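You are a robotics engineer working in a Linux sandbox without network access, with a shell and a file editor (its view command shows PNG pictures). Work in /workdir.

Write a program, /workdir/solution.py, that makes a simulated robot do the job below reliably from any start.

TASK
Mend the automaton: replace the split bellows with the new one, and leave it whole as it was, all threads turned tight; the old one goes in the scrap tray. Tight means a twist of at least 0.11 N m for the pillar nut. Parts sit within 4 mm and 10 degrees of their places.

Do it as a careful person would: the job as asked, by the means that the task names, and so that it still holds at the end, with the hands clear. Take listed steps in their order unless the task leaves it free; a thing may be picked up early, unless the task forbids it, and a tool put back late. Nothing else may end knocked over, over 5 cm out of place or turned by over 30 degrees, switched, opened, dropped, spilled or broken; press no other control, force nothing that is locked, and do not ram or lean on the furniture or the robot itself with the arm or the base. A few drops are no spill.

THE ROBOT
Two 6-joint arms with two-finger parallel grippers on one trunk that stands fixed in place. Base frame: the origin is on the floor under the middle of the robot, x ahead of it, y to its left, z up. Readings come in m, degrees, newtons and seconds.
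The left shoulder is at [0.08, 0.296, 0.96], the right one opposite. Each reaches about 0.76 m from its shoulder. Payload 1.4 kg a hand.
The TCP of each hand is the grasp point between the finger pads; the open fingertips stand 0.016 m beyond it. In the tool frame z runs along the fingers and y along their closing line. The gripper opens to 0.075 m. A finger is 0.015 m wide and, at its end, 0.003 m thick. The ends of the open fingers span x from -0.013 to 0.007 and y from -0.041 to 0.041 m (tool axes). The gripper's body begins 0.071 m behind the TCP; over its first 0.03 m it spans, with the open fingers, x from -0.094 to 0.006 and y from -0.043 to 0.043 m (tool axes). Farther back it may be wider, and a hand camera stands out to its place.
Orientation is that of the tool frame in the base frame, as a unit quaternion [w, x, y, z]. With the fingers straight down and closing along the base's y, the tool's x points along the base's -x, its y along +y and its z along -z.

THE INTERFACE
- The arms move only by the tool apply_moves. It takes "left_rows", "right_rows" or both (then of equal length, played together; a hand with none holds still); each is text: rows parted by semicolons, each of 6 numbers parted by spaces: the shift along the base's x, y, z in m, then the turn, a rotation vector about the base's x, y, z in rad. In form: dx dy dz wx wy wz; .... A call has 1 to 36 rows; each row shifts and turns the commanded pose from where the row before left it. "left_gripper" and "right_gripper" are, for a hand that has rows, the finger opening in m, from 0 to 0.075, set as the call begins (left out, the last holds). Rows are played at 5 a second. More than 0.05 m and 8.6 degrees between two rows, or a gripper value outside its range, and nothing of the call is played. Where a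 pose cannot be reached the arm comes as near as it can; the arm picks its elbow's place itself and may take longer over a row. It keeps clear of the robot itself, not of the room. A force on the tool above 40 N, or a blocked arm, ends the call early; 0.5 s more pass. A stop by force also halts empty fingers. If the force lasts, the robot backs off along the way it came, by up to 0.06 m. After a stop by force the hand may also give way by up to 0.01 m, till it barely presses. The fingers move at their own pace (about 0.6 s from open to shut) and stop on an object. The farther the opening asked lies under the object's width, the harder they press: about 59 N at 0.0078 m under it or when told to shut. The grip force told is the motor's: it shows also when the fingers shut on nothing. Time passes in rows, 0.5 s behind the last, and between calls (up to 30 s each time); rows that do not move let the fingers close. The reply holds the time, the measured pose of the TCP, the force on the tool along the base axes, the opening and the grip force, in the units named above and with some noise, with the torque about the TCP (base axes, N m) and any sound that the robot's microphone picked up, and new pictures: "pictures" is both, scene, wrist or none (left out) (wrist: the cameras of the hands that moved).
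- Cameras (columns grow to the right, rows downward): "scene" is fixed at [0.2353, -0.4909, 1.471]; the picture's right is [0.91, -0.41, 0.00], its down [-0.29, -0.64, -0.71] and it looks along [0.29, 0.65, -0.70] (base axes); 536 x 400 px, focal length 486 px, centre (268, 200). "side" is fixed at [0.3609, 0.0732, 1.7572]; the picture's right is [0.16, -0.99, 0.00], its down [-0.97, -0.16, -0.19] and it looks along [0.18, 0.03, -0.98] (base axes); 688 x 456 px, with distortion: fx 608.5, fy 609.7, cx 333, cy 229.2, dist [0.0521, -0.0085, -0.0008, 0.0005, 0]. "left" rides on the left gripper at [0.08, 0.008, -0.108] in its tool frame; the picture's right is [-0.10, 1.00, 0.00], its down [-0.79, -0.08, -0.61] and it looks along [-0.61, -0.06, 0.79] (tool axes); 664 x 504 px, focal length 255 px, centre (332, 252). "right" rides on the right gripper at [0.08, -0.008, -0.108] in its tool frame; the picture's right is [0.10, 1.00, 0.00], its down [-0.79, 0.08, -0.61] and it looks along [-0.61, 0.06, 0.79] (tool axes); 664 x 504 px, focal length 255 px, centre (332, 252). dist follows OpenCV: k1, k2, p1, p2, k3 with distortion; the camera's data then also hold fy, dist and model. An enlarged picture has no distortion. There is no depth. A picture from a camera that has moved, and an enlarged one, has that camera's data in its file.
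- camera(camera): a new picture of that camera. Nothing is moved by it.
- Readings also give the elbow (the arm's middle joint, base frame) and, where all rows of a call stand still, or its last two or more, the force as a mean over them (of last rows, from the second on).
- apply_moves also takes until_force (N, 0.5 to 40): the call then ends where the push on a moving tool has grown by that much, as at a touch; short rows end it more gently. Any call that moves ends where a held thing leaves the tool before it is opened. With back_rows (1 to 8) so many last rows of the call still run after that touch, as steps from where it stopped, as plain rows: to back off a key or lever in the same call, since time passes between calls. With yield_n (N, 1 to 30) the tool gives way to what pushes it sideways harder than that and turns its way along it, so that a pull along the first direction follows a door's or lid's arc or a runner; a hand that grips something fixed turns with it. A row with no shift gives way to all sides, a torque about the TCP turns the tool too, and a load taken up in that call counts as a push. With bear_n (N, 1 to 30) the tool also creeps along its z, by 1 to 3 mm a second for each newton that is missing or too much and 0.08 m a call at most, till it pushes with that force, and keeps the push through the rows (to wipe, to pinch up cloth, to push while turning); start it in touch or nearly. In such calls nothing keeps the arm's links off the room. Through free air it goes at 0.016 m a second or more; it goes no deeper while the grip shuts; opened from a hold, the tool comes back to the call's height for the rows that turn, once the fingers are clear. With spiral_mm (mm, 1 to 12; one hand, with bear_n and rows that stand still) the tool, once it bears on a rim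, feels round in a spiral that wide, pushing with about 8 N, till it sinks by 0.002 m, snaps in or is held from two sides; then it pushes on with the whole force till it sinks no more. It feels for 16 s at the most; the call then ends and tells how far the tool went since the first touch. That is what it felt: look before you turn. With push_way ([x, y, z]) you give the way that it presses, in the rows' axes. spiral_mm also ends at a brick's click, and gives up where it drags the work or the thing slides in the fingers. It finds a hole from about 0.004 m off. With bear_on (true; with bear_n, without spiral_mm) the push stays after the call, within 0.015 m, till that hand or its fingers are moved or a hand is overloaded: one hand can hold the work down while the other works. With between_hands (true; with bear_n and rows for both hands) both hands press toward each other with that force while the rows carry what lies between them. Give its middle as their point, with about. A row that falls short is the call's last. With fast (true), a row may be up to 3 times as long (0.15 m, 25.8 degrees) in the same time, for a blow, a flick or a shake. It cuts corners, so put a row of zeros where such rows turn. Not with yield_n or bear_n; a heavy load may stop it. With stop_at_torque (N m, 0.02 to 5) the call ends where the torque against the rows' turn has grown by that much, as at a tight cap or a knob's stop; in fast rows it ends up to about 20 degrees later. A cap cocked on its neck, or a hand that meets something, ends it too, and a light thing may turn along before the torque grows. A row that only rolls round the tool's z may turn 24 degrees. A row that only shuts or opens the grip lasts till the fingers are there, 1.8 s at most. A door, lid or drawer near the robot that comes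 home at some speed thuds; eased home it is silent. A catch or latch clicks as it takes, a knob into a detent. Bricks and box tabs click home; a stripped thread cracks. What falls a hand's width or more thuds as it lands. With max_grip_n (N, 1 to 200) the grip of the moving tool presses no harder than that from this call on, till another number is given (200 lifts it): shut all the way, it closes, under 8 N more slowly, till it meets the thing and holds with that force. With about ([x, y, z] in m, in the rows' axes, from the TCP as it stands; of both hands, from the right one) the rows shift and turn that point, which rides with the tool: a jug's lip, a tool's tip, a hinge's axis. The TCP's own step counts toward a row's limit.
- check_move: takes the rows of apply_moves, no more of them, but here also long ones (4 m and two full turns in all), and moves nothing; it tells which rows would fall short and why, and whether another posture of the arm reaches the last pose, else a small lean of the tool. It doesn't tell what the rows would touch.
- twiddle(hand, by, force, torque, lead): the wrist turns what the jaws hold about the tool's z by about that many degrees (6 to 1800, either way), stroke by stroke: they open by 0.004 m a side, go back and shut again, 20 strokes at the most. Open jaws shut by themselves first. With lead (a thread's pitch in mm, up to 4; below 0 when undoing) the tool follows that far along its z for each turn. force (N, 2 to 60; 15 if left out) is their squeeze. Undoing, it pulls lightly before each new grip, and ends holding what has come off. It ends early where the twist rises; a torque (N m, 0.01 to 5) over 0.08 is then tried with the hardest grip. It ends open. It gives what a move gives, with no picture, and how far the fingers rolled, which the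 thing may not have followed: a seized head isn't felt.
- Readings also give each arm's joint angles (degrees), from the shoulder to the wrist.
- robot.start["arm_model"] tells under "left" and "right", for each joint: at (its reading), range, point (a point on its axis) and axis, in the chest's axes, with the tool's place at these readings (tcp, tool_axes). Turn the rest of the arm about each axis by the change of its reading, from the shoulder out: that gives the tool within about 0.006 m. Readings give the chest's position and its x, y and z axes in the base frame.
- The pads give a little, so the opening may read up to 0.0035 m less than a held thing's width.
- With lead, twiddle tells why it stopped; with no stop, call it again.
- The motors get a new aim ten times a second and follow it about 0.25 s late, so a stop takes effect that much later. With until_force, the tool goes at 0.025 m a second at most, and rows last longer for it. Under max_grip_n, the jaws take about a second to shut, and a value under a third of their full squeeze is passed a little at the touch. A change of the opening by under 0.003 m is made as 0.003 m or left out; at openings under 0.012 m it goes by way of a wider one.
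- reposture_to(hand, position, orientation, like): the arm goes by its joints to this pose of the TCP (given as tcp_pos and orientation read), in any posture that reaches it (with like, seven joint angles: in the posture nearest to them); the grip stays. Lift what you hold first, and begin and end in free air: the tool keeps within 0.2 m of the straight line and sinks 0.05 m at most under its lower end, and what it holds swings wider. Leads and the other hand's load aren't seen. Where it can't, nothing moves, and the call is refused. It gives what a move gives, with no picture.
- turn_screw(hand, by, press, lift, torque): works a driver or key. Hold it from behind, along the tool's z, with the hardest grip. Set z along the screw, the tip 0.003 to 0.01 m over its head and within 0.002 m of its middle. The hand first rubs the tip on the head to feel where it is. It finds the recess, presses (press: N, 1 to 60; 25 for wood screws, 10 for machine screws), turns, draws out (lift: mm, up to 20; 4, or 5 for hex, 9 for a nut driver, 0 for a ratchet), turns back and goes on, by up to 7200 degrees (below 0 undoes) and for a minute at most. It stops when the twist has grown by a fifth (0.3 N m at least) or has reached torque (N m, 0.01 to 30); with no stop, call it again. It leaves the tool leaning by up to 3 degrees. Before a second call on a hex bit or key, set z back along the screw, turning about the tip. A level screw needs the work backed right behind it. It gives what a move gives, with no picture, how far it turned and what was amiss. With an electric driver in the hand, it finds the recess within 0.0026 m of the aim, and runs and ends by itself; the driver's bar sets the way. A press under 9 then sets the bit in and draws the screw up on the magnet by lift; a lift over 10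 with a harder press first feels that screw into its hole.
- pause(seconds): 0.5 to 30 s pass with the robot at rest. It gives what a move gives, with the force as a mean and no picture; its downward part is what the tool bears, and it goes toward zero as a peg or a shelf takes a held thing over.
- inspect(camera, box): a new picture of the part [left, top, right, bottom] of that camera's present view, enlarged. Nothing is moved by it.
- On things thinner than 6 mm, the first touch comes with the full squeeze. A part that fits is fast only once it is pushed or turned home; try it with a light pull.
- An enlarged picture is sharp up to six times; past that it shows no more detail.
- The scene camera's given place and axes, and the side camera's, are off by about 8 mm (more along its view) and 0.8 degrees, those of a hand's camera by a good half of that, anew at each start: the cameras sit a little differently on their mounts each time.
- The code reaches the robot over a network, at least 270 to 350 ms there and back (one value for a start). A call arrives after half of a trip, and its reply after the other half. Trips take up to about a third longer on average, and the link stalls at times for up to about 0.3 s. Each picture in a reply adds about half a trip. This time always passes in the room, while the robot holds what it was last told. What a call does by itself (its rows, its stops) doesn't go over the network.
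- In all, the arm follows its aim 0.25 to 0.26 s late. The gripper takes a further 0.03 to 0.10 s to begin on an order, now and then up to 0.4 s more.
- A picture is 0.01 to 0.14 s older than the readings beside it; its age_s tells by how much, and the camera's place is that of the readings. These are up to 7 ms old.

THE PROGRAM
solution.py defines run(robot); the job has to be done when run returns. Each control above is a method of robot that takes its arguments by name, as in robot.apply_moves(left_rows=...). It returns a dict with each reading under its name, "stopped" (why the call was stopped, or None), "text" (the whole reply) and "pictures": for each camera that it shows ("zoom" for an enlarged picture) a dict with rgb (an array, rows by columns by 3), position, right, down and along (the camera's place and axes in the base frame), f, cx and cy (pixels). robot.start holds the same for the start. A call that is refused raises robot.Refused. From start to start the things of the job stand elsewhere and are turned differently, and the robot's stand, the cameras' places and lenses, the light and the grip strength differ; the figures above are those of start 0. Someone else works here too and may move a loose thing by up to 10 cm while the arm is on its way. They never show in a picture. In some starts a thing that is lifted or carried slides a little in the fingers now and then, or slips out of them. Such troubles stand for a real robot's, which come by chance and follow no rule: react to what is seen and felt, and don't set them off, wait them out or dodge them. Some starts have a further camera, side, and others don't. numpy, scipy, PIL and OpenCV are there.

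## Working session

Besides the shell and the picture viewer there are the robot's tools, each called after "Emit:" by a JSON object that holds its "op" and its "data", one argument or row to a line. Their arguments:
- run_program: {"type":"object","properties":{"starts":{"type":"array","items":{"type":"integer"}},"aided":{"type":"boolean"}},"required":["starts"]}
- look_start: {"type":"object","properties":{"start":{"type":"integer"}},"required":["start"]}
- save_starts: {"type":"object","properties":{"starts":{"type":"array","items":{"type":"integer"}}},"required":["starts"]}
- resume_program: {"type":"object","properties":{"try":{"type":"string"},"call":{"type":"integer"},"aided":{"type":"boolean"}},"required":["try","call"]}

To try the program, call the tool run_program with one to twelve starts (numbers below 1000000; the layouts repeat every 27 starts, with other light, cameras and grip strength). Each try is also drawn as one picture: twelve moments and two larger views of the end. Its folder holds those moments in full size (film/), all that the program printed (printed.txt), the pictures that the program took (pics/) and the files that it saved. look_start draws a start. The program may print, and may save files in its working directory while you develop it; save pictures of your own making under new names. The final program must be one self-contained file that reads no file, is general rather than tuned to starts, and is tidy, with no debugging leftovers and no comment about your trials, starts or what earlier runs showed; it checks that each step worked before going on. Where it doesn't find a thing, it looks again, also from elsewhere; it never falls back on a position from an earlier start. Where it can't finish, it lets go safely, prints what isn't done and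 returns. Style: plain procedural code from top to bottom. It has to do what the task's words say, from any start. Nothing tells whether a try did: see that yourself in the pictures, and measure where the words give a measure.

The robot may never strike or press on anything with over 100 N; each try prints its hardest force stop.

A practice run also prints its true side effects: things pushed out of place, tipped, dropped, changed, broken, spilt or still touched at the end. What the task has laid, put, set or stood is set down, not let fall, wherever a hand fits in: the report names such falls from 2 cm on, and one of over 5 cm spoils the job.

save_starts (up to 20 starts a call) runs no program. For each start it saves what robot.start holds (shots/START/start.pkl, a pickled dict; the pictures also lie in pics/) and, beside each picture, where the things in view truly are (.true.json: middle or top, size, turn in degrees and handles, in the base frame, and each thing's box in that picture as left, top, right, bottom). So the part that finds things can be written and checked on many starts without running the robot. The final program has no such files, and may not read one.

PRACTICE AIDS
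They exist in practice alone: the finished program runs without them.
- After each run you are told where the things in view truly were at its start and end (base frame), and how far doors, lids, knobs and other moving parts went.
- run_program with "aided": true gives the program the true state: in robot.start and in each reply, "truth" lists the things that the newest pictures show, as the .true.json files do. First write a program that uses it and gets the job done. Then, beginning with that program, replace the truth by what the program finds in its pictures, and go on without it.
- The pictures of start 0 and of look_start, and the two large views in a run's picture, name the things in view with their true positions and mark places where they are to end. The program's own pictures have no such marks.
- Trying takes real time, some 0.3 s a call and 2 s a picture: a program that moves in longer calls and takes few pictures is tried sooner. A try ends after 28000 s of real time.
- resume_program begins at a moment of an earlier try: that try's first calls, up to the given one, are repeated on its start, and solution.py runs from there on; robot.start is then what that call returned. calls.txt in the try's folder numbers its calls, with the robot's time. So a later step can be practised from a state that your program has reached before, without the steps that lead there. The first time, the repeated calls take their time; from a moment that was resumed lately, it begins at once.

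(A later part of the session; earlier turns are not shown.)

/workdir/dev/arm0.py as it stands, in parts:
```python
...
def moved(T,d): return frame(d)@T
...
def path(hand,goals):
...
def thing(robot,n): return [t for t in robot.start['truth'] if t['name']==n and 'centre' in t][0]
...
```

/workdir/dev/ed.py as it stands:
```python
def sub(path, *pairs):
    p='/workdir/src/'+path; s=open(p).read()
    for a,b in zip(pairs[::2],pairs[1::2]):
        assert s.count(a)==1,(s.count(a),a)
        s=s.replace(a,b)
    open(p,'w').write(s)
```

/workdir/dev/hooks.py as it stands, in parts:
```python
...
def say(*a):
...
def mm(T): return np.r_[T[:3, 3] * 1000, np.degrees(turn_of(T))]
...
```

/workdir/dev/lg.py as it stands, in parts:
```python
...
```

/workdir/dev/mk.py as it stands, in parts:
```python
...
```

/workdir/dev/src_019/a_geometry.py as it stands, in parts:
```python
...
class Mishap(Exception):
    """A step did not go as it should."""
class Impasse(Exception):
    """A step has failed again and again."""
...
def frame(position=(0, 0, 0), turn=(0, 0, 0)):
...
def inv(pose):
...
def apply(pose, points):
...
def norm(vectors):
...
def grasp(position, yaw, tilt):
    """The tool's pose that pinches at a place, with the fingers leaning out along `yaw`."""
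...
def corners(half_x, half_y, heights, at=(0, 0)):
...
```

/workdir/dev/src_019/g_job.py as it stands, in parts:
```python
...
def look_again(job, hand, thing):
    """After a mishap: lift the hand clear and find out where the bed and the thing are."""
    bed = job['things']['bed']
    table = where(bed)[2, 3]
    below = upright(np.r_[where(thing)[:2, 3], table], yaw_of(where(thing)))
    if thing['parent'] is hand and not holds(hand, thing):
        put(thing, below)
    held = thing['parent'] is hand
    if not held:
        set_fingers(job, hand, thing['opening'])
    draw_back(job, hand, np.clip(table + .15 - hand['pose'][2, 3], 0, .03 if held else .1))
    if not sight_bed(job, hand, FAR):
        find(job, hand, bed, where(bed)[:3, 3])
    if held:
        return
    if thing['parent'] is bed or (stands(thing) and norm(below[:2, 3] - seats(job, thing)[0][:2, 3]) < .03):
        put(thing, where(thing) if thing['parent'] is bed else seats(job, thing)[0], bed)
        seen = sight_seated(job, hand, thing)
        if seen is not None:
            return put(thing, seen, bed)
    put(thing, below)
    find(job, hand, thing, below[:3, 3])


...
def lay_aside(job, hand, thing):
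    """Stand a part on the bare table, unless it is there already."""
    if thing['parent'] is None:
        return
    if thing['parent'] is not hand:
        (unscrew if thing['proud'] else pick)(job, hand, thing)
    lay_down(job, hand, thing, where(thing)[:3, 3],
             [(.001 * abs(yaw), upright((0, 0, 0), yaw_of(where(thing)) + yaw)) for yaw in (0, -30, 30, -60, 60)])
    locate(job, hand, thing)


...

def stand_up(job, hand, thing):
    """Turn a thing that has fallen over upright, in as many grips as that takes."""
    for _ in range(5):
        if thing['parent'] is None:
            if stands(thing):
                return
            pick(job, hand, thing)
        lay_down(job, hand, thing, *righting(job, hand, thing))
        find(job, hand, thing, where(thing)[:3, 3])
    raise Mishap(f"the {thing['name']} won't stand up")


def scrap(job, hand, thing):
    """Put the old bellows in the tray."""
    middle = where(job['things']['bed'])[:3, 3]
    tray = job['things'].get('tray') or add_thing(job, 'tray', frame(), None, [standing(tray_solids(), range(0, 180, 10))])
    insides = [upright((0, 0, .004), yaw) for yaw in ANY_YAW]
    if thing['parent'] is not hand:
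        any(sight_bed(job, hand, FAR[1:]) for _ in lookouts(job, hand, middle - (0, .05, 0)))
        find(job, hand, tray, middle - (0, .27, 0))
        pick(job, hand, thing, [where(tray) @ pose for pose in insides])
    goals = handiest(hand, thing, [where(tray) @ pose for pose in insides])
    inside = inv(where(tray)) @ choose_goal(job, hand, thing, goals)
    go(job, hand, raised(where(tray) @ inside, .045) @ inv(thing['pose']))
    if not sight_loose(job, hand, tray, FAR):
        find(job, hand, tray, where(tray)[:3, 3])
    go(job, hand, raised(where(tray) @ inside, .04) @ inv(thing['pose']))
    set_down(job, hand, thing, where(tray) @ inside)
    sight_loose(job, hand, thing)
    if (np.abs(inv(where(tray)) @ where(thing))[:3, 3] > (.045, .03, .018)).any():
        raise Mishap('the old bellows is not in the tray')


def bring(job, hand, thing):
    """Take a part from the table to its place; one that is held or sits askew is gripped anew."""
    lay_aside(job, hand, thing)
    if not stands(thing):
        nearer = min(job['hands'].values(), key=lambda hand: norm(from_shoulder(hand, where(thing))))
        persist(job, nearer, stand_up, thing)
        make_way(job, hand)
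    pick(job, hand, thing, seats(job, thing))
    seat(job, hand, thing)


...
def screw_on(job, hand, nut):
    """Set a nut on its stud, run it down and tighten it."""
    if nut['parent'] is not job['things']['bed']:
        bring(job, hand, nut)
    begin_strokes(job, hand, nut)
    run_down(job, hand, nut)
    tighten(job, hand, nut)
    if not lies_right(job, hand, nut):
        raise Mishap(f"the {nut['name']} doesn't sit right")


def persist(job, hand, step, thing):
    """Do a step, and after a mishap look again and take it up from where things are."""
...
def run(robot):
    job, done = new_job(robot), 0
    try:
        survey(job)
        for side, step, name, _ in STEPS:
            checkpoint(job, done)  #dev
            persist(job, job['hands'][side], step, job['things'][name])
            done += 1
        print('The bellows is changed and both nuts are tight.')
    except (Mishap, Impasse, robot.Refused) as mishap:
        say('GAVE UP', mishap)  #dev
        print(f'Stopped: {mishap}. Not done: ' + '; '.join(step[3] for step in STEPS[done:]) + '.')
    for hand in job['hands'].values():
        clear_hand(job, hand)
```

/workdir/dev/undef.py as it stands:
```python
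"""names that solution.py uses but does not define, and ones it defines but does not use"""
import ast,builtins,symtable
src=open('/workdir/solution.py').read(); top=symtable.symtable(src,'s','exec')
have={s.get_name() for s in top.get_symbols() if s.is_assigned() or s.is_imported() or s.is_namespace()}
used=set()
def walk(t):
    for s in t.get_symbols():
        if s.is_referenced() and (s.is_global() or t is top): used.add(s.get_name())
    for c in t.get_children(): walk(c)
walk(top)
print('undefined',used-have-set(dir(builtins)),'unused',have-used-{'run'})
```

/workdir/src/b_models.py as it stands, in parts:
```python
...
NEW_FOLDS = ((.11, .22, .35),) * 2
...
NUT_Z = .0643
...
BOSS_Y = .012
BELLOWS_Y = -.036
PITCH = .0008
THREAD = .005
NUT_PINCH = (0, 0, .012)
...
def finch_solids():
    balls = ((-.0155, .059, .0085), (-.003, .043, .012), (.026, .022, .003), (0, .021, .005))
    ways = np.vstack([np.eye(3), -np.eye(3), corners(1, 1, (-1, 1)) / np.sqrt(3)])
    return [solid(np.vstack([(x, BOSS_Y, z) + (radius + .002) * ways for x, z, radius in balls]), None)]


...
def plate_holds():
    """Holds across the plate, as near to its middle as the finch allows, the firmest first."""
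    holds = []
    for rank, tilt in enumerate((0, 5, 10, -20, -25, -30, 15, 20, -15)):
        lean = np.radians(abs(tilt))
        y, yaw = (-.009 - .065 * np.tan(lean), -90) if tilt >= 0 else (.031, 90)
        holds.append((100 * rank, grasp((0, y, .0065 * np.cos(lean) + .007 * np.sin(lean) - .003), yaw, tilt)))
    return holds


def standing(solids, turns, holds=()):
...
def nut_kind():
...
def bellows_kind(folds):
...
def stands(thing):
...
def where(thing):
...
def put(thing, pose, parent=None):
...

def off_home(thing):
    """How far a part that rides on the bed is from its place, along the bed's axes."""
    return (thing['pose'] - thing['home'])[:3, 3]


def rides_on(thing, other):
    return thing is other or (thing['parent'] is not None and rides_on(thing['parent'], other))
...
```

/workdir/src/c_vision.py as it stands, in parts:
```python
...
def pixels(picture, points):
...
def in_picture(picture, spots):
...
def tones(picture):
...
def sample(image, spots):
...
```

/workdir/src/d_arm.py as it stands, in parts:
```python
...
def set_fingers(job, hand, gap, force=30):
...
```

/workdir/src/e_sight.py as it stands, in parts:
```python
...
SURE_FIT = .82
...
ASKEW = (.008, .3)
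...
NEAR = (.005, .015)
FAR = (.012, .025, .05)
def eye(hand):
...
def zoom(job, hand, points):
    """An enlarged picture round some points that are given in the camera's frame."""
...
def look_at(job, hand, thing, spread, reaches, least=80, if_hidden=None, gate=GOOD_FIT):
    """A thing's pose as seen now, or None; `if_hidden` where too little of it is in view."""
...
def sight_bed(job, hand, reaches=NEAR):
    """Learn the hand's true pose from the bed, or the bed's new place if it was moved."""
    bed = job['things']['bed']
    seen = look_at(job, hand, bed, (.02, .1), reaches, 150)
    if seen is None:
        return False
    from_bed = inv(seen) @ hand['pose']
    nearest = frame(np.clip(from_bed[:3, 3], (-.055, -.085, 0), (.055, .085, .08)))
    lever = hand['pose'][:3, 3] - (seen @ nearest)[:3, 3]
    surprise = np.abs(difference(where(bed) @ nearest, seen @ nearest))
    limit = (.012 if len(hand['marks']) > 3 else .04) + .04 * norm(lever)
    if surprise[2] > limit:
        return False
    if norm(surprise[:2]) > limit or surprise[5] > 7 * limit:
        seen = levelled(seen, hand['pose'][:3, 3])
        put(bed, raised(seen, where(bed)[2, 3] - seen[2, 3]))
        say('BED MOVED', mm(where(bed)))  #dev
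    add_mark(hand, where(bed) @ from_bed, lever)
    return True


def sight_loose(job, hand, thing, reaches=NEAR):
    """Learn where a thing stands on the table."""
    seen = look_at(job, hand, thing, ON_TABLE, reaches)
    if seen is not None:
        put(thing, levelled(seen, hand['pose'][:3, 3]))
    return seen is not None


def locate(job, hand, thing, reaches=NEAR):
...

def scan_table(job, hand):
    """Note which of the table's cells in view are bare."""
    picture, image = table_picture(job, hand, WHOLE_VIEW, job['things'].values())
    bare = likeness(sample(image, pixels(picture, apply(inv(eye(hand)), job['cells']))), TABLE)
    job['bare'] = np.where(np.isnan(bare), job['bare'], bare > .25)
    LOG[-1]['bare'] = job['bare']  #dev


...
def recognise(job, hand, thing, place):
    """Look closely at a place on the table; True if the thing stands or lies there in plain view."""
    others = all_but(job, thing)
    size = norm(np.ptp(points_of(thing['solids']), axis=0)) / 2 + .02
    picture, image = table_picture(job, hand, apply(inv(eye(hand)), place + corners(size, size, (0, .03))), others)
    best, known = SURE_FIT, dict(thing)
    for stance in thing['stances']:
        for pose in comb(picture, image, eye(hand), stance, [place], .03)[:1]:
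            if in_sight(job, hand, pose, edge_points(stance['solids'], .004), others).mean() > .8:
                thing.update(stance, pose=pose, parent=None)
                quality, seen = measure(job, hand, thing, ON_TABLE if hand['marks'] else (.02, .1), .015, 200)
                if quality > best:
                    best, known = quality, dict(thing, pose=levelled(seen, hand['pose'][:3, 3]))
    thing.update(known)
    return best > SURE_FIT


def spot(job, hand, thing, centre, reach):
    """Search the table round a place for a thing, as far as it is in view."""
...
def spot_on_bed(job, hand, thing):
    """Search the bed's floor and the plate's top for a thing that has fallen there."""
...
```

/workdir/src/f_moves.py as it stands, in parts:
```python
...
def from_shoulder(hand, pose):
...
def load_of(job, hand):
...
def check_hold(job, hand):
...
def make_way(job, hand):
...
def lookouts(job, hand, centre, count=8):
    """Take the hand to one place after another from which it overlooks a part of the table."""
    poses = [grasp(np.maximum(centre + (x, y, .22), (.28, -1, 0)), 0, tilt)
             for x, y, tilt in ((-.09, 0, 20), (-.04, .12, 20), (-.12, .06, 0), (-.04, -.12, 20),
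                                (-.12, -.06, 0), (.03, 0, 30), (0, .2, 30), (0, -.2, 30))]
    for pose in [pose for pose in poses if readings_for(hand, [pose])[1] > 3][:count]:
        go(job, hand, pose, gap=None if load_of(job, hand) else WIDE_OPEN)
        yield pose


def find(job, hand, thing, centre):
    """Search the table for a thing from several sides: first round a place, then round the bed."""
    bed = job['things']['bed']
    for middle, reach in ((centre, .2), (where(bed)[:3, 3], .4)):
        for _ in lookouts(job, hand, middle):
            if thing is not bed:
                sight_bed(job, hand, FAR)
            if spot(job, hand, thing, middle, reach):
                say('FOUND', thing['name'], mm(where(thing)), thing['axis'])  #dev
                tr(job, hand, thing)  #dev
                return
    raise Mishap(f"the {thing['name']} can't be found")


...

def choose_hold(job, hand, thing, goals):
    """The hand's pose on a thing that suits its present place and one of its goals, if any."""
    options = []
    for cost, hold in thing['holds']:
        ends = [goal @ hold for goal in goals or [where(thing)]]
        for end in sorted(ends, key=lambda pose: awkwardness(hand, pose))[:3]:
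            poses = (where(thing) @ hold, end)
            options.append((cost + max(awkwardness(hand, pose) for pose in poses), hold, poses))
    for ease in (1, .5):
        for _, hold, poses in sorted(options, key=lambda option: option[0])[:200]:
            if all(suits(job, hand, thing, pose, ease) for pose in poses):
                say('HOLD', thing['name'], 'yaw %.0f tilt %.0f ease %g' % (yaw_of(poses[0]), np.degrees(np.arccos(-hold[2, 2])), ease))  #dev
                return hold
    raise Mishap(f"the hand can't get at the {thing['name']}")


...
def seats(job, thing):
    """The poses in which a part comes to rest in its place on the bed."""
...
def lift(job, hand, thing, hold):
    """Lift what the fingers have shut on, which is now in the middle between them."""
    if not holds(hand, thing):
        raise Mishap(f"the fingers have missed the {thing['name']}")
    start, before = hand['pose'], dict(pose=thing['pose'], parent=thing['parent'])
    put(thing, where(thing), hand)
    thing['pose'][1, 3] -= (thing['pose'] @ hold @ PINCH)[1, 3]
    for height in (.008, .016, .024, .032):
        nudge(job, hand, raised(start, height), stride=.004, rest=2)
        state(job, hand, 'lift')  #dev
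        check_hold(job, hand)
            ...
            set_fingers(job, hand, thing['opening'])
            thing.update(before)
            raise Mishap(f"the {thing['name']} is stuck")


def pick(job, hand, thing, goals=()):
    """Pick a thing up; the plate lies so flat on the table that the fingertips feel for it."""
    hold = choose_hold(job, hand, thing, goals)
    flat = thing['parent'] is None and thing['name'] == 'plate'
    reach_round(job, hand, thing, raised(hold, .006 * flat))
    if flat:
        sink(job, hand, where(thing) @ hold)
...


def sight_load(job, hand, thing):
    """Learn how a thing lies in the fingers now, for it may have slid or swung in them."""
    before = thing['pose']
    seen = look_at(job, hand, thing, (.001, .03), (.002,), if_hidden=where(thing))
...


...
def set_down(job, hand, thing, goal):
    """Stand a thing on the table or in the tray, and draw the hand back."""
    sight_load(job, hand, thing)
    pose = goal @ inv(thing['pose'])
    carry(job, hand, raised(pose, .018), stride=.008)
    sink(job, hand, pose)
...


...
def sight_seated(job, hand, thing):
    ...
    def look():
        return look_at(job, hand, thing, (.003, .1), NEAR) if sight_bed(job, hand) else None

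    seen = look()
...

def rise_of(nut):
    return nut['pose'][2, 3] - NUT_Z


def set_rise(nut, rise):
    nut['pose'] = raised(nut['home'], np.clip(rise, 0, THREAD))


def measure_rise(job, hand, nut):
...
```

```bash
cd /workdir && python3 - <<'E'
import sys; sys.path.insert(0,'dev')
from ed import sub
sub('e_sight.py',"""    best, known = SURE_FIT, dict(thing)
    for score, pose, stance""","""    best, known = 0, dict(thing)
    for score, pose, stance""",
"""            if quality > best:
                best, known = quality, dict(thing, pose=inv(where(bed)) @ seen)
    thing.update(known)
    return best > SURE_FIT""","""            if quality > SURE_FIT and score * quality > best:
                best, known = score * quality, dict(thing, pose=inv(where(bed)) @ seen)
    thing.update(known)
    return best > 0""")
sub('f_moves.py','''    """Search the table for a thing from several sides: first round a place, then round the bed."""
    bed = job['things']['bed']
    for middle, reach in ((centre, .2), (where(bed)[:3, 3], .4)):
        for _ in lookouts(job, hand, middle):
            if thing is not bed:
                sight_bed(job, hand, FAR)
            if spot(job, hand, thing, middle, reach):
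''','''    """Search for a thing from several sides: first round a place, then round the bed and on it."""
    bed = job['things']['bed']
    for middle, reach in ((centre, .2), (where(bed)[:3, 3], .4)):
        for _ in lookouts(job, hand, middle):
            sees_bed = thing is not bed and sight_bed(job, hand, FAR)
            on_bed = sees_bed and middle is not centre and len(thing['stances']) > 1
            if spot(job, hand, thing, middle, reach) or (on_bed and spot_on_bed(job, hand, thing)):
''',
'''            thing.update(before)
''','''            thing.update(before, stuck=True)
''',
'''        return look_at(job, hand, thing, (.003, .1), NEAR) if sight_bed(job, hand) else None
''','''        spreads = ((.003, .1), ASKEW) if sight_bed(job, hand) else ()
        poses = (look_at(job, hand, thing, spread, NEAR, gate=SURE_FIT) for spread in spreads)
        return next((pose for pose in poses if pose is not None), None)
''',
'''def choose_hold(job, hand, thing, goals):
    """The hand's pose on a thing that suits its present place and one of its goals, if any."""
''','''def choose_hold(job, hand, thing, goals=()):
    """The hand's pose on a thing that suits its present place and one of its goals, if any; or None."""
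''','''option[0])[:200]:''','''option[0])[:400]:''',
'''                return hold
    raise Mishap(f"the hand can't get at the {thing['name']}")
''','''                return hold
    return None
''','''    hold = choose_hold(job, hand, thing, goals)
''','''    hold = choose_hold(job, hand, thing, goals)
    if hold is None:
        raise Mishap(f"the hand can't get at the {thing['name']}")
''',
'''def rise_of(nut):
    return nut['pose'][2, 3] - NUT_Z
''','''def rise_of(nut):
    return nut['pose'][2, 3] - NUT_Z


def on_stud(job, thing):
    return (thing['proud'] and thing['parent'] is job['things']['bed'] and stands(thing)
            and norm((thing['pose'] - thing['home'])[:2, 3]) < .003 and rise_of(thing) < THREAD + .003)
''')
sub('b_models.py','''def off_home(thing):
    """How far a part that rides on the bed is from its place, along the bed's axes."""
    return (thing['pose'] - thing['home'])[:3, 3]


''','')
sub('g_job.py','''        (unscrew if thing['proud'] else pick)(job, hand, thing)
''','''        threaded = on_stud(job, thing) and (thing.pop('stuck', False) or rise_of(thing) < THREAD - PITCH)
        (unscrew if threaded else pick)(job, hand, thing)
''','''    if nut['parent'] is not job['things']['bed']:
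''','''    if not on_stud(job, nut):
''',
'''def stand_up(job, hand, thing):
    """Turn a thing that has fallen over upright, in as many grips as that takes."""
    for _ in range(5):
        if thing['parent'] is None:
            if stands(thing):
                return
            pick(job, hand, thing)
''','''def at_hand(job, hand, thing):
    """Whether a part stands upright on the table where a hand can take it to its place."""
    return thing['parent'] is None and stands(thing) and choose_hold(job, hand, thing, seats(job, thing)) is not None


def handy_hand(job, thing):
    """The nearer hand, unless only the other can get at a thing."""
    hands = sorted(job['hands'].values(), key=lambda hand: norm(from_shoulder(hand, where(thing))))
    return next((hand for hand in hands if choose_hold(job, hand, thing) is not None), hands[0])


def fetch(job, hand, thing):
    """Stand a stray part upright before the bed, in as many grips as that takes."""
    for _ in range(5):
        if at_hand(job, job['hands']['left'], thing):
            return
        if thing['parent'] is not hand:
            pick(job, hand, thing)
''',
'''    if not stands(thing):
        nearer = min(job['hands'].values(), key=lambda hand: norm(from_shoulder(hand, where(thing))))
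        persist(job, nearer, stand_up, thing)
        make_way(job, hand)
''','''    if not at_hand(job, hand, thing):
        persist(job, handy_hand(job, thing), fetch, thing)
        make_way(job, hand)
''')
E
python3 dev/mk.py - && python3 dev/undef.py; cat dev/t_up.py; python3 - <<'E'
import sys; sys.path.insert(0,'/workdir')
import time; from solution import *
t=time.time()
for k in (nut_kind(),bellows_kind(NEW_FOLDS)):
    print([len(s['holds']) for s in k['stances']])
print(time.time()-t)
E
```

```text
undefined {'T0', 'STATE', 'on_restore'} unused {'true_thing'}
"""offline: can fallen things be stood up? t_up.py left|near thing seed"""
import sys,json,glob,time; sys.path.insert(0,'dev')
from tune import *
import solution
solution.say=lambda *a: None
def tp(T,n):
    t=[t for t in T if t['name']==n and 'centre' in t]
    return upright(np.r_[t[0]['centre'][:2],.74],t[0]['yaw']+90) if t else None
rng=np.random.default_rng(int(sys.argv[3])); name=sys.argv[2]
for trial in range(int(sys.argv[4])):
    s=rng.integers(20)
    d=pickle.load(open(f'shots/{s}/start.pkl','rb')); T=sum([json.load(open(f))['things'] for f in glob.glob(f'shots/{s}/pics/*.true.json')],[])
    B=tp(T,'movement bed'); t0=time.time()
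    job=new_job(type('r',(),dict(start=d))); L,R=job['hands'].values(); th=job['things']; put(th['bed'],B); middle=B[:3,3]
    x, y = np.meshgrid(np.arange(.25, middle[0] + .15, .005), middle[1] + np.arange(-.25, .35, .005))
    job.update(cells=np.dstack([x, y, 0 * x + middle[2]]), bare=(x>middle[0]-.19)&(x<middle[0]+.09)&(y>middle[1]-.17)&(y<middle[1]+.15))
    t=th[name]
    if 'bellows' in name:
        for n in ('plate','left nut','right nut'): put(th[n],frame())
    while True:
        p=(where(t)[:3,3]+rng.normal(0,.06,3))*(1,1,0)+(0,0,.74); q=np.abs(p-middle)
        if (q[0]>.075 or q[1]>.105) and p[0]>middle[0]-.18: break
    k=rng.integers(1,len(t['stances'])); t.update(t['stances'][k]); put(t,upright(p,rng.uniform(-180,180)))
    line='bed %s at %s yaw %4.0f:'%(B[:2,3],(p-middle)[:2],yaw_of(where(t)))
    hand=L if sys.argv[1]=='left' or where(t)[1,3]>0 else R
    for turn in range(5):
        lean=np.degrees(np.arccos(t['axis'][2]*.9999)); line+=' |%s %.0f'%(hand['name'][0],lean)
        try:
            hold=choose_hold(job,hand,t,()); hand['pose']=where(t)@hold; put(t,where(t),hand)
            near,poses,swings=righting(job,hand,t); g=choose_goal(job,hand,t,bare_spots(job,t,near,poses),swings)
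        except Mishap as e: line+=' FAIL '+str(e); break
        ax=g[:3,:3]@t['axis']; lean=np.degrees(np.arccos(ax[2]*.9999)); line+=' ->%.0f at %s'%(lean,(g[:2,3]-middle[:2]))
        k=0 if lean<33 else (1 if lean<62 else 2 if lean<117 else 3) if 'nut' in name else (0 if lean<42 else k)
        t.update(t['stances'][k]); put(t,upright(np.r_[g[:2,3],.74],np.degrees(np.arctan2(ax[1],ax[0]))))
        if k==0: line+=' OK'; break
    print(line,'%.0fs'%(time.time()-t0),flush=True)
[120, 134, 92, 384]
[144, 59, 57]
0.2719743251800537
```

```bash
cd /workdir && python3 - <<'E'
s=open('dev/t_up.py').read()
s=s.replace("hand=L if sys.argv[1]=='left' or where(t)[1,3]>0 else R","hand=handy_hand(job,t)")
s=s.replace("hold=choose_hold(job,hand,t,()); hand['pose']","hold=choose_hold(job,hand,t,())\n            if hold is None: raise Mishap('no hold')\n            hand['pose']")
s=s.replace("rng.normal(0,.06,3)","rng.normal(0,float(sys.argv[1]),3)")
s=s.replace("if k==0: line+=' OK'; break","if k==0: line+=' OK' if at_hand(job,L,t) else ' NOT AT HAND'; break")
open('dev/t_up.py','w').write(s)
E
(timeout 550 python3 dev/t_up.py .1 'right nut' 1 14 > /tmp/a.txt &  timeout 550 python3 dev/t_up.py .11 'old bellows' 2 14 > /tmp/b.txt; wait); cat /tmp/a.txt /tmp/b.txt
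```

```text
bed [0.53 0.04] at [ 0.08 -0.03] yaw  -68: |l 90 FAIL no hold 22s
bed [0.48 0.09] at [-0.08 -0.09] yaw  -79: |l 90 ->45 at [-0.13 -0.02] |l 45 ->1 at [-0.12 -0.  ] OK 3s
bed [0.53 0.04] at [ 0.1  -0.33] yaw   15: |r 90 ->75 at [-0.14 -0.01] |r 90 ->15 at [-0.13 -0.02] OK 7s
bed [0.48 0.04] at [-0.11 -0.1 ] yaw  150: |r 45 ->1 at [-0.14 -0.  ] OK 1s
bed [0.43 0.09] at [-0.05 -0.23] yaw   51: |r 45 ->1 at [-0.11 -0.01] OK 1s
bed [0.43 0.04] at [ 0.03 -0.14] yaw -111: |r 179 ->105 at [-0.12 -0.03] |r 90 ->15 at [-0.11 -0.02] OK 1s
bed [0.53 0.04] at [-0.11  0.03] yaw  -10: |l 45 ->20 at [-0.14 -0.01] OK 6s
bed [0.53 0.09] at [-0.11 -0.04] yaw   50: |l 45 ->15 at [-0.14 -0.02] OK 3s
bed [0.48 0.04] at [-0.16 -0.04] yaw  142: |l 179 ->105 at [-0.13  0.01] |l 90 ->15 at [-0.12 -0.  ] OK 1s
bed [0.43 0.04] at [ 0.08 -0.04] yaw  151: |r 90 ->65 at [-0.12 -0.03] |r 90 ->15 at [-0.11 -0.02] OK 15s
bed [0.48 0.04] at [-0.01 -0.11] yaw   97: |r 179 ->105 at [-0.13 -0.03] |r 90 ->15 at [-0.12 -0.02] OK 2s
bed [0.48 0.09] at [-0.12  0.03] yaw -121: |l 45 ->1 at [-0.12 -0.  ] OK 1s
bed [0.43 0.04] at [ 0.11 -0.29] yaw  -43: |r 90 ->35 at [-0.12 -0.02] |r 45 ->1 at [-0.11 -0.01] OK 3s
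bed [0.53 0.14] at [ 0.03 -0.13] yaw   48: |l 179 ->105 at [-0.14 -0.  ] |l 90 ->15 at [-0.14  0.  ] OK 1s
bed [0.48 0.04] at [0.2  0.09] yaw -160: |l 90 FAIL no hold 14s
bed [0.53 0.09] at [-0.04 -0.12] yaw   48: |r 90 ->60 at [-0.14 -0.08] |r 90 ->15 at [-0.1  -0.07] OK 7s
bed [0.48 0.04] at [ 0.09 -0.02] yaw   99: |l 90 ->15 at [-0.12  0.  ] OK 1s
bed [0.48 0.04] at [0.09 0.19] yaw -141: |l 90 ->15 at [-0.11  0.  ] OK 1s
bed [0.53 0.04] at [ 0.09 -0.02] yaw  126: |l 90 ->15 at [-0.1  0. ] OK 5s
bed [0.53 0.09] at [-0.12 -0.08] yaw   41: |l 90 ->35 at [-0.13 -0.03] OK 1s
bed [0.43 0.04] at [-0.12 -0.1 ] yaw    8: |r 90 ->45 at [-0.13 -0.02] |r 90 ->15 at [-0.1  -0.02] OK 2s
bed [0.43 0.04] at [-0.16 -0.02] yaw  -41: |l 90 ->35 at [-0.13 -0.01] OK 1s
bed [0.43 0.09] at [ 0.26 -0.01] yaw -109: |l 90 ->45 at [-0.14 -0.01] |l 90 ->15 at [-0.13 -0.03] OK 5s
bed [0.48 0.04] at [ 0.07 -0.15] yaw   -4: |r 90 ->60 at [-0.14  0.01] |r 90 ->15 at [-0.11 -0.03] OK 5s
bed [0.53 0.09] at [0.01 0.13] yaw   27: |l 90 ->55 at [-0.13 -0.02] |l 90 ->15 at [-0.11  0.01] OK 3s
bed [0.48 0.09] at [-0.01 -0.17] yaw   68: |r 90 ->50 at [-0.14 -0.02] |r 90 ->15 at [-0.12 -0.02] OK 3s
bed [0.48 0.04] at [ 0.1  -0.05] yaw -176: |r 90 ->15 at [-0.12 -0.02] OK 1s
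bed [0.53 0.09] at [ 0.16 -0.11] yaw  -48: |r 90 FAIL no hold 14s
```

```bash
cd /workdir && grep -h -A1 "^FOUND" runs/019_start{42,44}/log.txt | sed -E 's/np.float64|[",]//g; s/ +/ /g' | grep -A1 -E "FOUND (new|bed|plate)" | grep -v '^--' | cut -c1-130 | tail -32; python3 dev/lg.py runs/019_start42 "FAKE DROP new" 400 "go height|look|comb|TR|sink|lift" | cut -c1-120 | head -40
```

```text
FOUND bed [477.31 83.32 741.71 -0. -0. 1.64] [0. 0. 1.]
 TR [('movement ' [0.48 0.09 0.779] -90.0 0)]
FOUND new bellows [615. 117.78 735.27 -0. -0. 60.07] [0. 0. 1.]
 TR [('new bello' [0.619 0.119 0.765] -32.0 0) ('movement ' [0.48 0.09 0.779] -90.0 0)]
FOUND new bellows [608.31 24.28 735.89 -0. -0. -58.34] [1. 0. 0.]
 TR [('new bello' [0.609 0.024 0.757] -57.0 90) ('movement ' [0.478 0.089 0.779] -90.0 0)]
FOUND new bellows [606.78 27.65 738.45 -0. -0. -58.03] [1. 0. 0.]
 TR [('new bello' [0.609 0.024 0.757] -57.0 90) ('movement ' [0.478 0.089 0.779] -90.0 0)]
FOUND bed [477.83 82.7 741.31 0. 0. 1.41] [0. 0. 1.]
 TR [('movement ' [0.478 0.089 0.779] -90.0 0)]
FOUND new bellows [606.3 26.4 737.68 -0. -0. -58.04] [1. 0. 0.]
 TR [('new bello' [0.609 0.024 0.757] -57.0 90) ('movement ' [0.478 0.089 0.779] -90.0 0)]
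FOUND bed [477.26 82.12 741.45 0. 0. 1.25] [0. 0. 1.]
 TR [('movement ' [0.478 0.089 0.779] -90.0 0)]
FOUND new bellows [606.17 26.79 737.56 -0. -0. -58.04] [1. 0. 0.]
 TR [('new bello' [0.609 0.024 0.757] -57.0 90) ('movement ' [0.478 0.089 0.779] -90.0 0)]
FOUND bed [477.68 82.11 741.59 0. 0. 1.31] [0. 0. 1.]
 TR [('movement ' [0.478 0.089 0.779] -90.0 0)]
FOUND new bellows [606.6 26.66 738.45 -0. -0. -58.06] [1. 0. 0.]
 TR [('new bello' [0.609 0.024 0.757] -57.0 90) ('movement ' [0.478 0.089 0.779] -90.0 0)]
FOUND bed [478. 82.82 741.36 0. 0. 1.39] [0. 0. 1.]
 TR [('movement ' [0.478 0.089 0.779] -90.0 0)]
FOUND new bellows [606.22 26.45 737.99 -0. -0. -58.1 ] [1. 0. 0.]
 TR [('new bello' [0.609 0.024 0.757] -57.0 90) ('movement ' [0.478 0.089 0.779] -90.0 0)]
FOUND bed [477.28 82.01 741.45 0. 0. 1.28] [0. 0. 1.]
 TR [('movement ' [0.478 0.089 0.779] -90.0 0)]
FOUND new bellows [606.39 26.73 737.97 -0. -0. -58.04] [1. 0. 0.]
 TR [('new bello' [0.609 0.024 0.757] -57.0 90) ('movement ' [0.478 0.089 0.779] -90.0 0)]
FOUND bed [477.6 81.97 741.56 0. 0. 1.29] [0. 0. 1.]
 TR [('movement ' [0.478 0.089 0.779] -90.0 0)]
FOUND new bellows [605.99 26.44 737.79 -0. -0. -58.14] [1. 0. 0.]
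 TR [('new bello' [0.609 0.024 0.757] -57.0 90) ('movement ' [0.478 0.089 0.779] -90.0 0)]
FAKE DROP new bellows 1 [58 200 57 -0 -2 113]
MISHAP the new bellows has slipped out of the fingers
===== once new bellows 2938.5
FOUND bed [428 32.95 739.67 0 -0 -0.73] [0 0 1]
FOUND new bellows [451.39 237.75 736.58 0 -0 -89.53] [1 0 0]
===== stand_up new bellows 2999.6
HOLD new bellows yaw -90 tilt 5 ease 1
 round t 3035.4 pinch [25.6 184.1 17.5] yaw -88 lag [3.5 0.7 0.3] F [-1.7 -0.1 0.3] Tz -0.03 gap 0.0218 thing [24.6 205.
 closed t 3036.6 pinch [25.8 184.2 17.6] yaw -88 lag [3.3 0.6 0.2] F [0.5 0.8 1.1] Tz 0.0 gap 0.0053 thing [24.6 205.6 0
TURN to tilt 40 lean 45
SPOT [-131.37 -3.35 18.81 -53.19 -20.96 -128.67]
SPOT [-104.49 294.33 18.81 7.07 -44.59 16.66]
 open t 3088.0 pinch [-94.6 298.1 39.9] yaw 15 lag [-0.6 -0.3 -1.5] F [0.3 0.4 0.0] Tz -0.01 gap 0.0215 thing [-98.1 296
FOUND new bellows [303.67 321.06 740.33 0 -0 -8.4 ] [1 0 0]
HOLD new bellows yaw -8 tilt 35 ease 1
 round t 3120.9 pinch [-99.9 283.6 14.7] yaw -7 lag [4.1 1.3 1.9] F [4.1 -0.6 -3.2] Tz -0.04 gap 0.0221 thing [-121.4 28
 closed t 3122.2 pinch [-100.3 283.6 15.1] yaw -7 lag [4.5 1.3 1.5] F [1.7 0.3 0.4] Tz -0.02 gap 0.0053 thing [-121.4 28
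TURN to tilt 40 lean 15
SPOT [-78.61 -125.22 25.43 11.35 -74.42 15.12]
SPOT [-58.35 -144.97 25.43 11.35 -74.42 15.12]
 open t 3169.4 pinch [-69.2 -148.2 49.5] yaw 17 lag [2.1 1 -2 ] F [-0.1 1.9 0.0] Tz -0.02 gap 0.0224 thing [-59.9 -146.2
FOUND new bellows [346.99 -116.97 737.97 -0 -0 107.17] [0 0 1]
HOLD new bellows yaw -88 tilt 20 ease 1
 round t 3198.4 pinch [-78.5 -151.8 45.2] yaw -88 lag [4.6 2.5 -4.3] F [5.9 -6.6 -0.3] Tz -0.01 gap 0.0221 thing [-78.3 
 closed t 3200.3 pinch [-77.2 -151 44.3] yaw -88 lag [3.3 1.7 -3.4] F [1.7 -1.5 1.8] Tz 0.03 gap 0.0053 thing [-78.3 -15
 aim t 3220.7 pinch [-2.9 -41.2 120.6] yaw -15 lag [5.2 5.8 -62.2] F [-7.4 4.4 22.3] Tz -0.09 gap 0.0056 thing [-2.4 -42
MISHAP the bed is not where it was
===== once new bellows 3222.5
SPOT [-76.1 -150.61 0.73 -0 -0 -178.26]
SPOT [-115.84 -171.11 0.73 -0 -0 -178.26]
SPOT [23.64 -129.34 0.73 -0 -0 -178.26]
SPOT [-16.36 -129.85 0.73 -0 -0 -178.26]
MISHAP there is no room for the new bellows
===== once new bellows 3254.2
SPOT [-56.1 -150.35 0.73 -0 -0 -178.03]
SPOT [-95.84 -170.86 0.73 -0 -0 -178.03]
SPOT [-16.1 -149.85 0.73 -0 -0 -178.03]
SPOT [-76.1 -150.61 0.73 -0 -0 -178.03]
MISHAP there is no room for the new bellows
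===== once new bellows 3278.4
```

```bash
cd /workdir && python3 - <<'E'
import sys; sys.path.insert(0,'dev')
from ed import sub
open('src/e_sight.py','a').write('''def sees_finch(job, hand):
    """Whether the finch's red head shows where it belongs, over the plate."""
    head = inv(eye(hand)) @ where(job['things']['plate']) @ frame(FINCH_HEAD)
    picture = zoom(job, hand, apply(head, corners(.012, .012, (-.012, .012))))
    spots = pixels(picture, apply(head, corners(.003, .003, (0, .004))))
    say('  finch', sample(tones(picture), spots[None])[0, :, 0], in_picture(picture, spots).all())  #dev
    return (in_picture(picture, spots) & (sample(tones(picture), spots[None])[0, :, 0] > .8)).any()


''')
sub('b_models.py',"balls = ((-.0155, .059, .0085),","balls = ((*FINCH_HEAD[::2], .0085),",
"PITCH = .0008\n","FINCH_HEAD = (-.0155, BOSS_Y, .059)  # from the middle of the plate's underside\nPITCH = .0008\n")
sub('f_moves.py','''def find(job, hand, thing, centre):''','''def find_bed(job, hand):
    """Get the bed in sight: from here, from above, or wherever it has been moved."""
    bed = job['things']['bed']
    if not (sight_bed(job, hand, FAR) or any(sight_bed(job, hand, FAR) for _ in lookouts(job, hand, where(bed)[:3, 3], 3))):
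        find(job, hand, bed, where(bed)[:3, 3])
        sight_bed(job, hand, FAR)


def check_finch(job, hand):
    if not any(sees_finch(job, hand) for _ in lookouts(job, hand, where(job['things']['plate'])[:3, 3] * (1, 1, 0) + job['cells'][0, 0] * (0, 0, 1))):
        raise Impasse('the finch has come off the plate')


def find(job, hand, thing, centre):''',
'''    sight_load(job, hand, thing)
    pose = goal @ inv(thing['pose'])
''','''    pose = goal @ inv(thing['pose'])
''')
sub('f_moves.py','''    poses = [grasp(np.maximum(centre + (x, y, .22), (.28, -1, 0)), 0, tilt)
''','''    height = where(job['things']['bed'])[2, 3] + .22
    poses = [grasp((max(centre[0] + x, .28), centre[1] + y, height), 0, tilt)
''',"where(job['things']['plate'])[:3, 3] * (1, 1, 0) + job['cells'][0, 0] * (0, 0, 1))):","where(job['things']['plate'])[:3, 3])):")
sub('g_job.py','''    if not sight_bed(job, hand, FAR):
        find(job, hand, bed, where(bed)[:3, 3])
    if held:
        return
''','''    find_bed(job, hand)
    if held:
        return
    seen = None
''','''        if seen is not None:
            return put(thing, seen, bed)
    put(thing, below)
    find(job, hand, thing, below[:3, 3])
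''','''    if seen is None:
        put(thing, below)
        find(job, hand, thing, below[:3, 3])
    else:
        put(thing, seen, bed)
    if thing['name'] == 'plate':
        check_finch(job, hand)
''','''        scan_table(job, hand)
        spots =''','''        sight_load(job, hand, thing)
        scan_table(job, hand)
        spots =''','''    set_down(job, hand, thing, where(tray) @ inside)
''','''    sight_load(job, hand, thing)
    set_down(job, hand, thing, where(tray) @ inside)
''','''        print('The bellows is changed''','''        check_finch(job, job['hands']['left'])
        print('The bellows is changed''')
E
cat > dev/e14.py <<'E'
# fake slips at random moments of lifts and early carries, through the whole job
RNG = None
def fake(job, hand, thing, how):
    job['faked'] = job.get('faked', 0) + 1
    say('FAKE DROP', thing['name'], how, mm(inv(where(job['things']['bed'])) @ where(thing)).round())
    set_fingers(job, hand, thing['opening'])
_lift, _nudge, _carry = lift, nudge, carry
def lift(job, hand, thing, hold):
    global RNG
    RNG = RNG or np.random.default_rng(int(abs(job['robot'].start['left_tcp_pos'][0]) * 1e4))
    job['fate'] = None
    if RNG.random() < RATE and job.get('faked', 0) < 4 and job['tag'] != 'fetch':
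        plate = thing['name'] == 'plate'
        job['fate'] = ['lift', int(RNG.integers(1, 4))] if RNG.random() < .55 or (plate and thing['parent']) else ['carry', int(RNG.integers(0, 2 if plate else 5))]
    _lift(job, hand, thing, hold)
def nudge(job, hand, goal, *a, **k):
    r = _nudge(job, hand, goal, *a, **k); f = job.get('fate'); thing = load_of(job, hand)
    if f and f[0] == 'lift' and thing:
        f[1] -= 1
        if f[1] < 0: job['fate'] = None; fake(job, hand, thing, 9)
    return r
def carry(job, hand, *goals, **options):
    f = job.get('fate'); thing = load_of(job, hand)
    if f and f[0] == 'carry' and thing and len(goals) > 5:
        job['fate'] = None
        if f[1]: _carry(job, hand, *goals[:f[1]], **dict(options, rest=0))
        fake(job, hand, thing, f[1]); check_hold(job, hand)
    return _carry(job, hand, *goals, **options)
RATE = .33
E
python3 dev/mk.py dev/e14.py && python3 dev/undef.py; sed -n 45,75p src/g_job.py
```

```text
undefined {'STATE', 'on_restore', 'T0'} unused {'true_thing'}
                    **bellows_kind(NEW_FOLDS))
    find(job, left, new, middle + (0, .05, 0))


def look_again(job, hand, thing):
    """After a mishap: lift the hand clear and find out where the bed and the thing are."""
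    bed = job['things']['bed']
    table = where(bed)[2, 3]
    below = upright(np.r_[where(thing)[:2, 3], table], yaw_of(where(thing)))
    if thing['parent'] is hand and not holds(hand, thing):
        put(thing, below)
    held = thing['parent'] is hand
    if not held:
        set_fingers(job, hand, thing['opening'])
    draw_back(job, hand, np.clip(table + .15 - hand['pose'][2, 3], 0, .03 if held else .1))
    find_bed(job, hand)
    if held:
        return
    seen = None
    if thing['parent'] is bed or (stands(thing) and norm(below[:2, 3] - seats(job, thing)[0][:2, 3]) < .03):
        put(thing, where(thing) if thing['parent'] is bed else seats(job, thing)[0], bed)
        seen = sight_seated(job, hand, thing)
    if seen is None:
        put(thing, below)
        find(job, hand, thing, below[:3, 3])
    else:
        put(thing, seen, bed)
    if thing['name'] == 'plate':
        check_finch(job, hand)
```

```bash
cd /workdir && python3 - <<'E'
import sys; sys.path.insert(0,'dev')
from ed import sub
sub('f_moves.py','''    if not any(sees_finch(job, hand) for _ in lookouts(job, hand, where(job['things']['plate'])[:3, 3])):
        raise Impasse('the finch has come off the plate')
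''','''    for _ in lookouts(job, hand, where(job['things']['plate'])[:3, 3]):
        sight_bed(job, hand, FAR)
        if sees_finch(job, hand):
            return
    raise Impasse('the finch has come off the plate')
''')
E
python3 dev/mk.py dev/e14.py && python3 dev/undef.py
```

```text
undefined {'on_restore', 'STATE', 'T0'} unused {'true_thing'}
```

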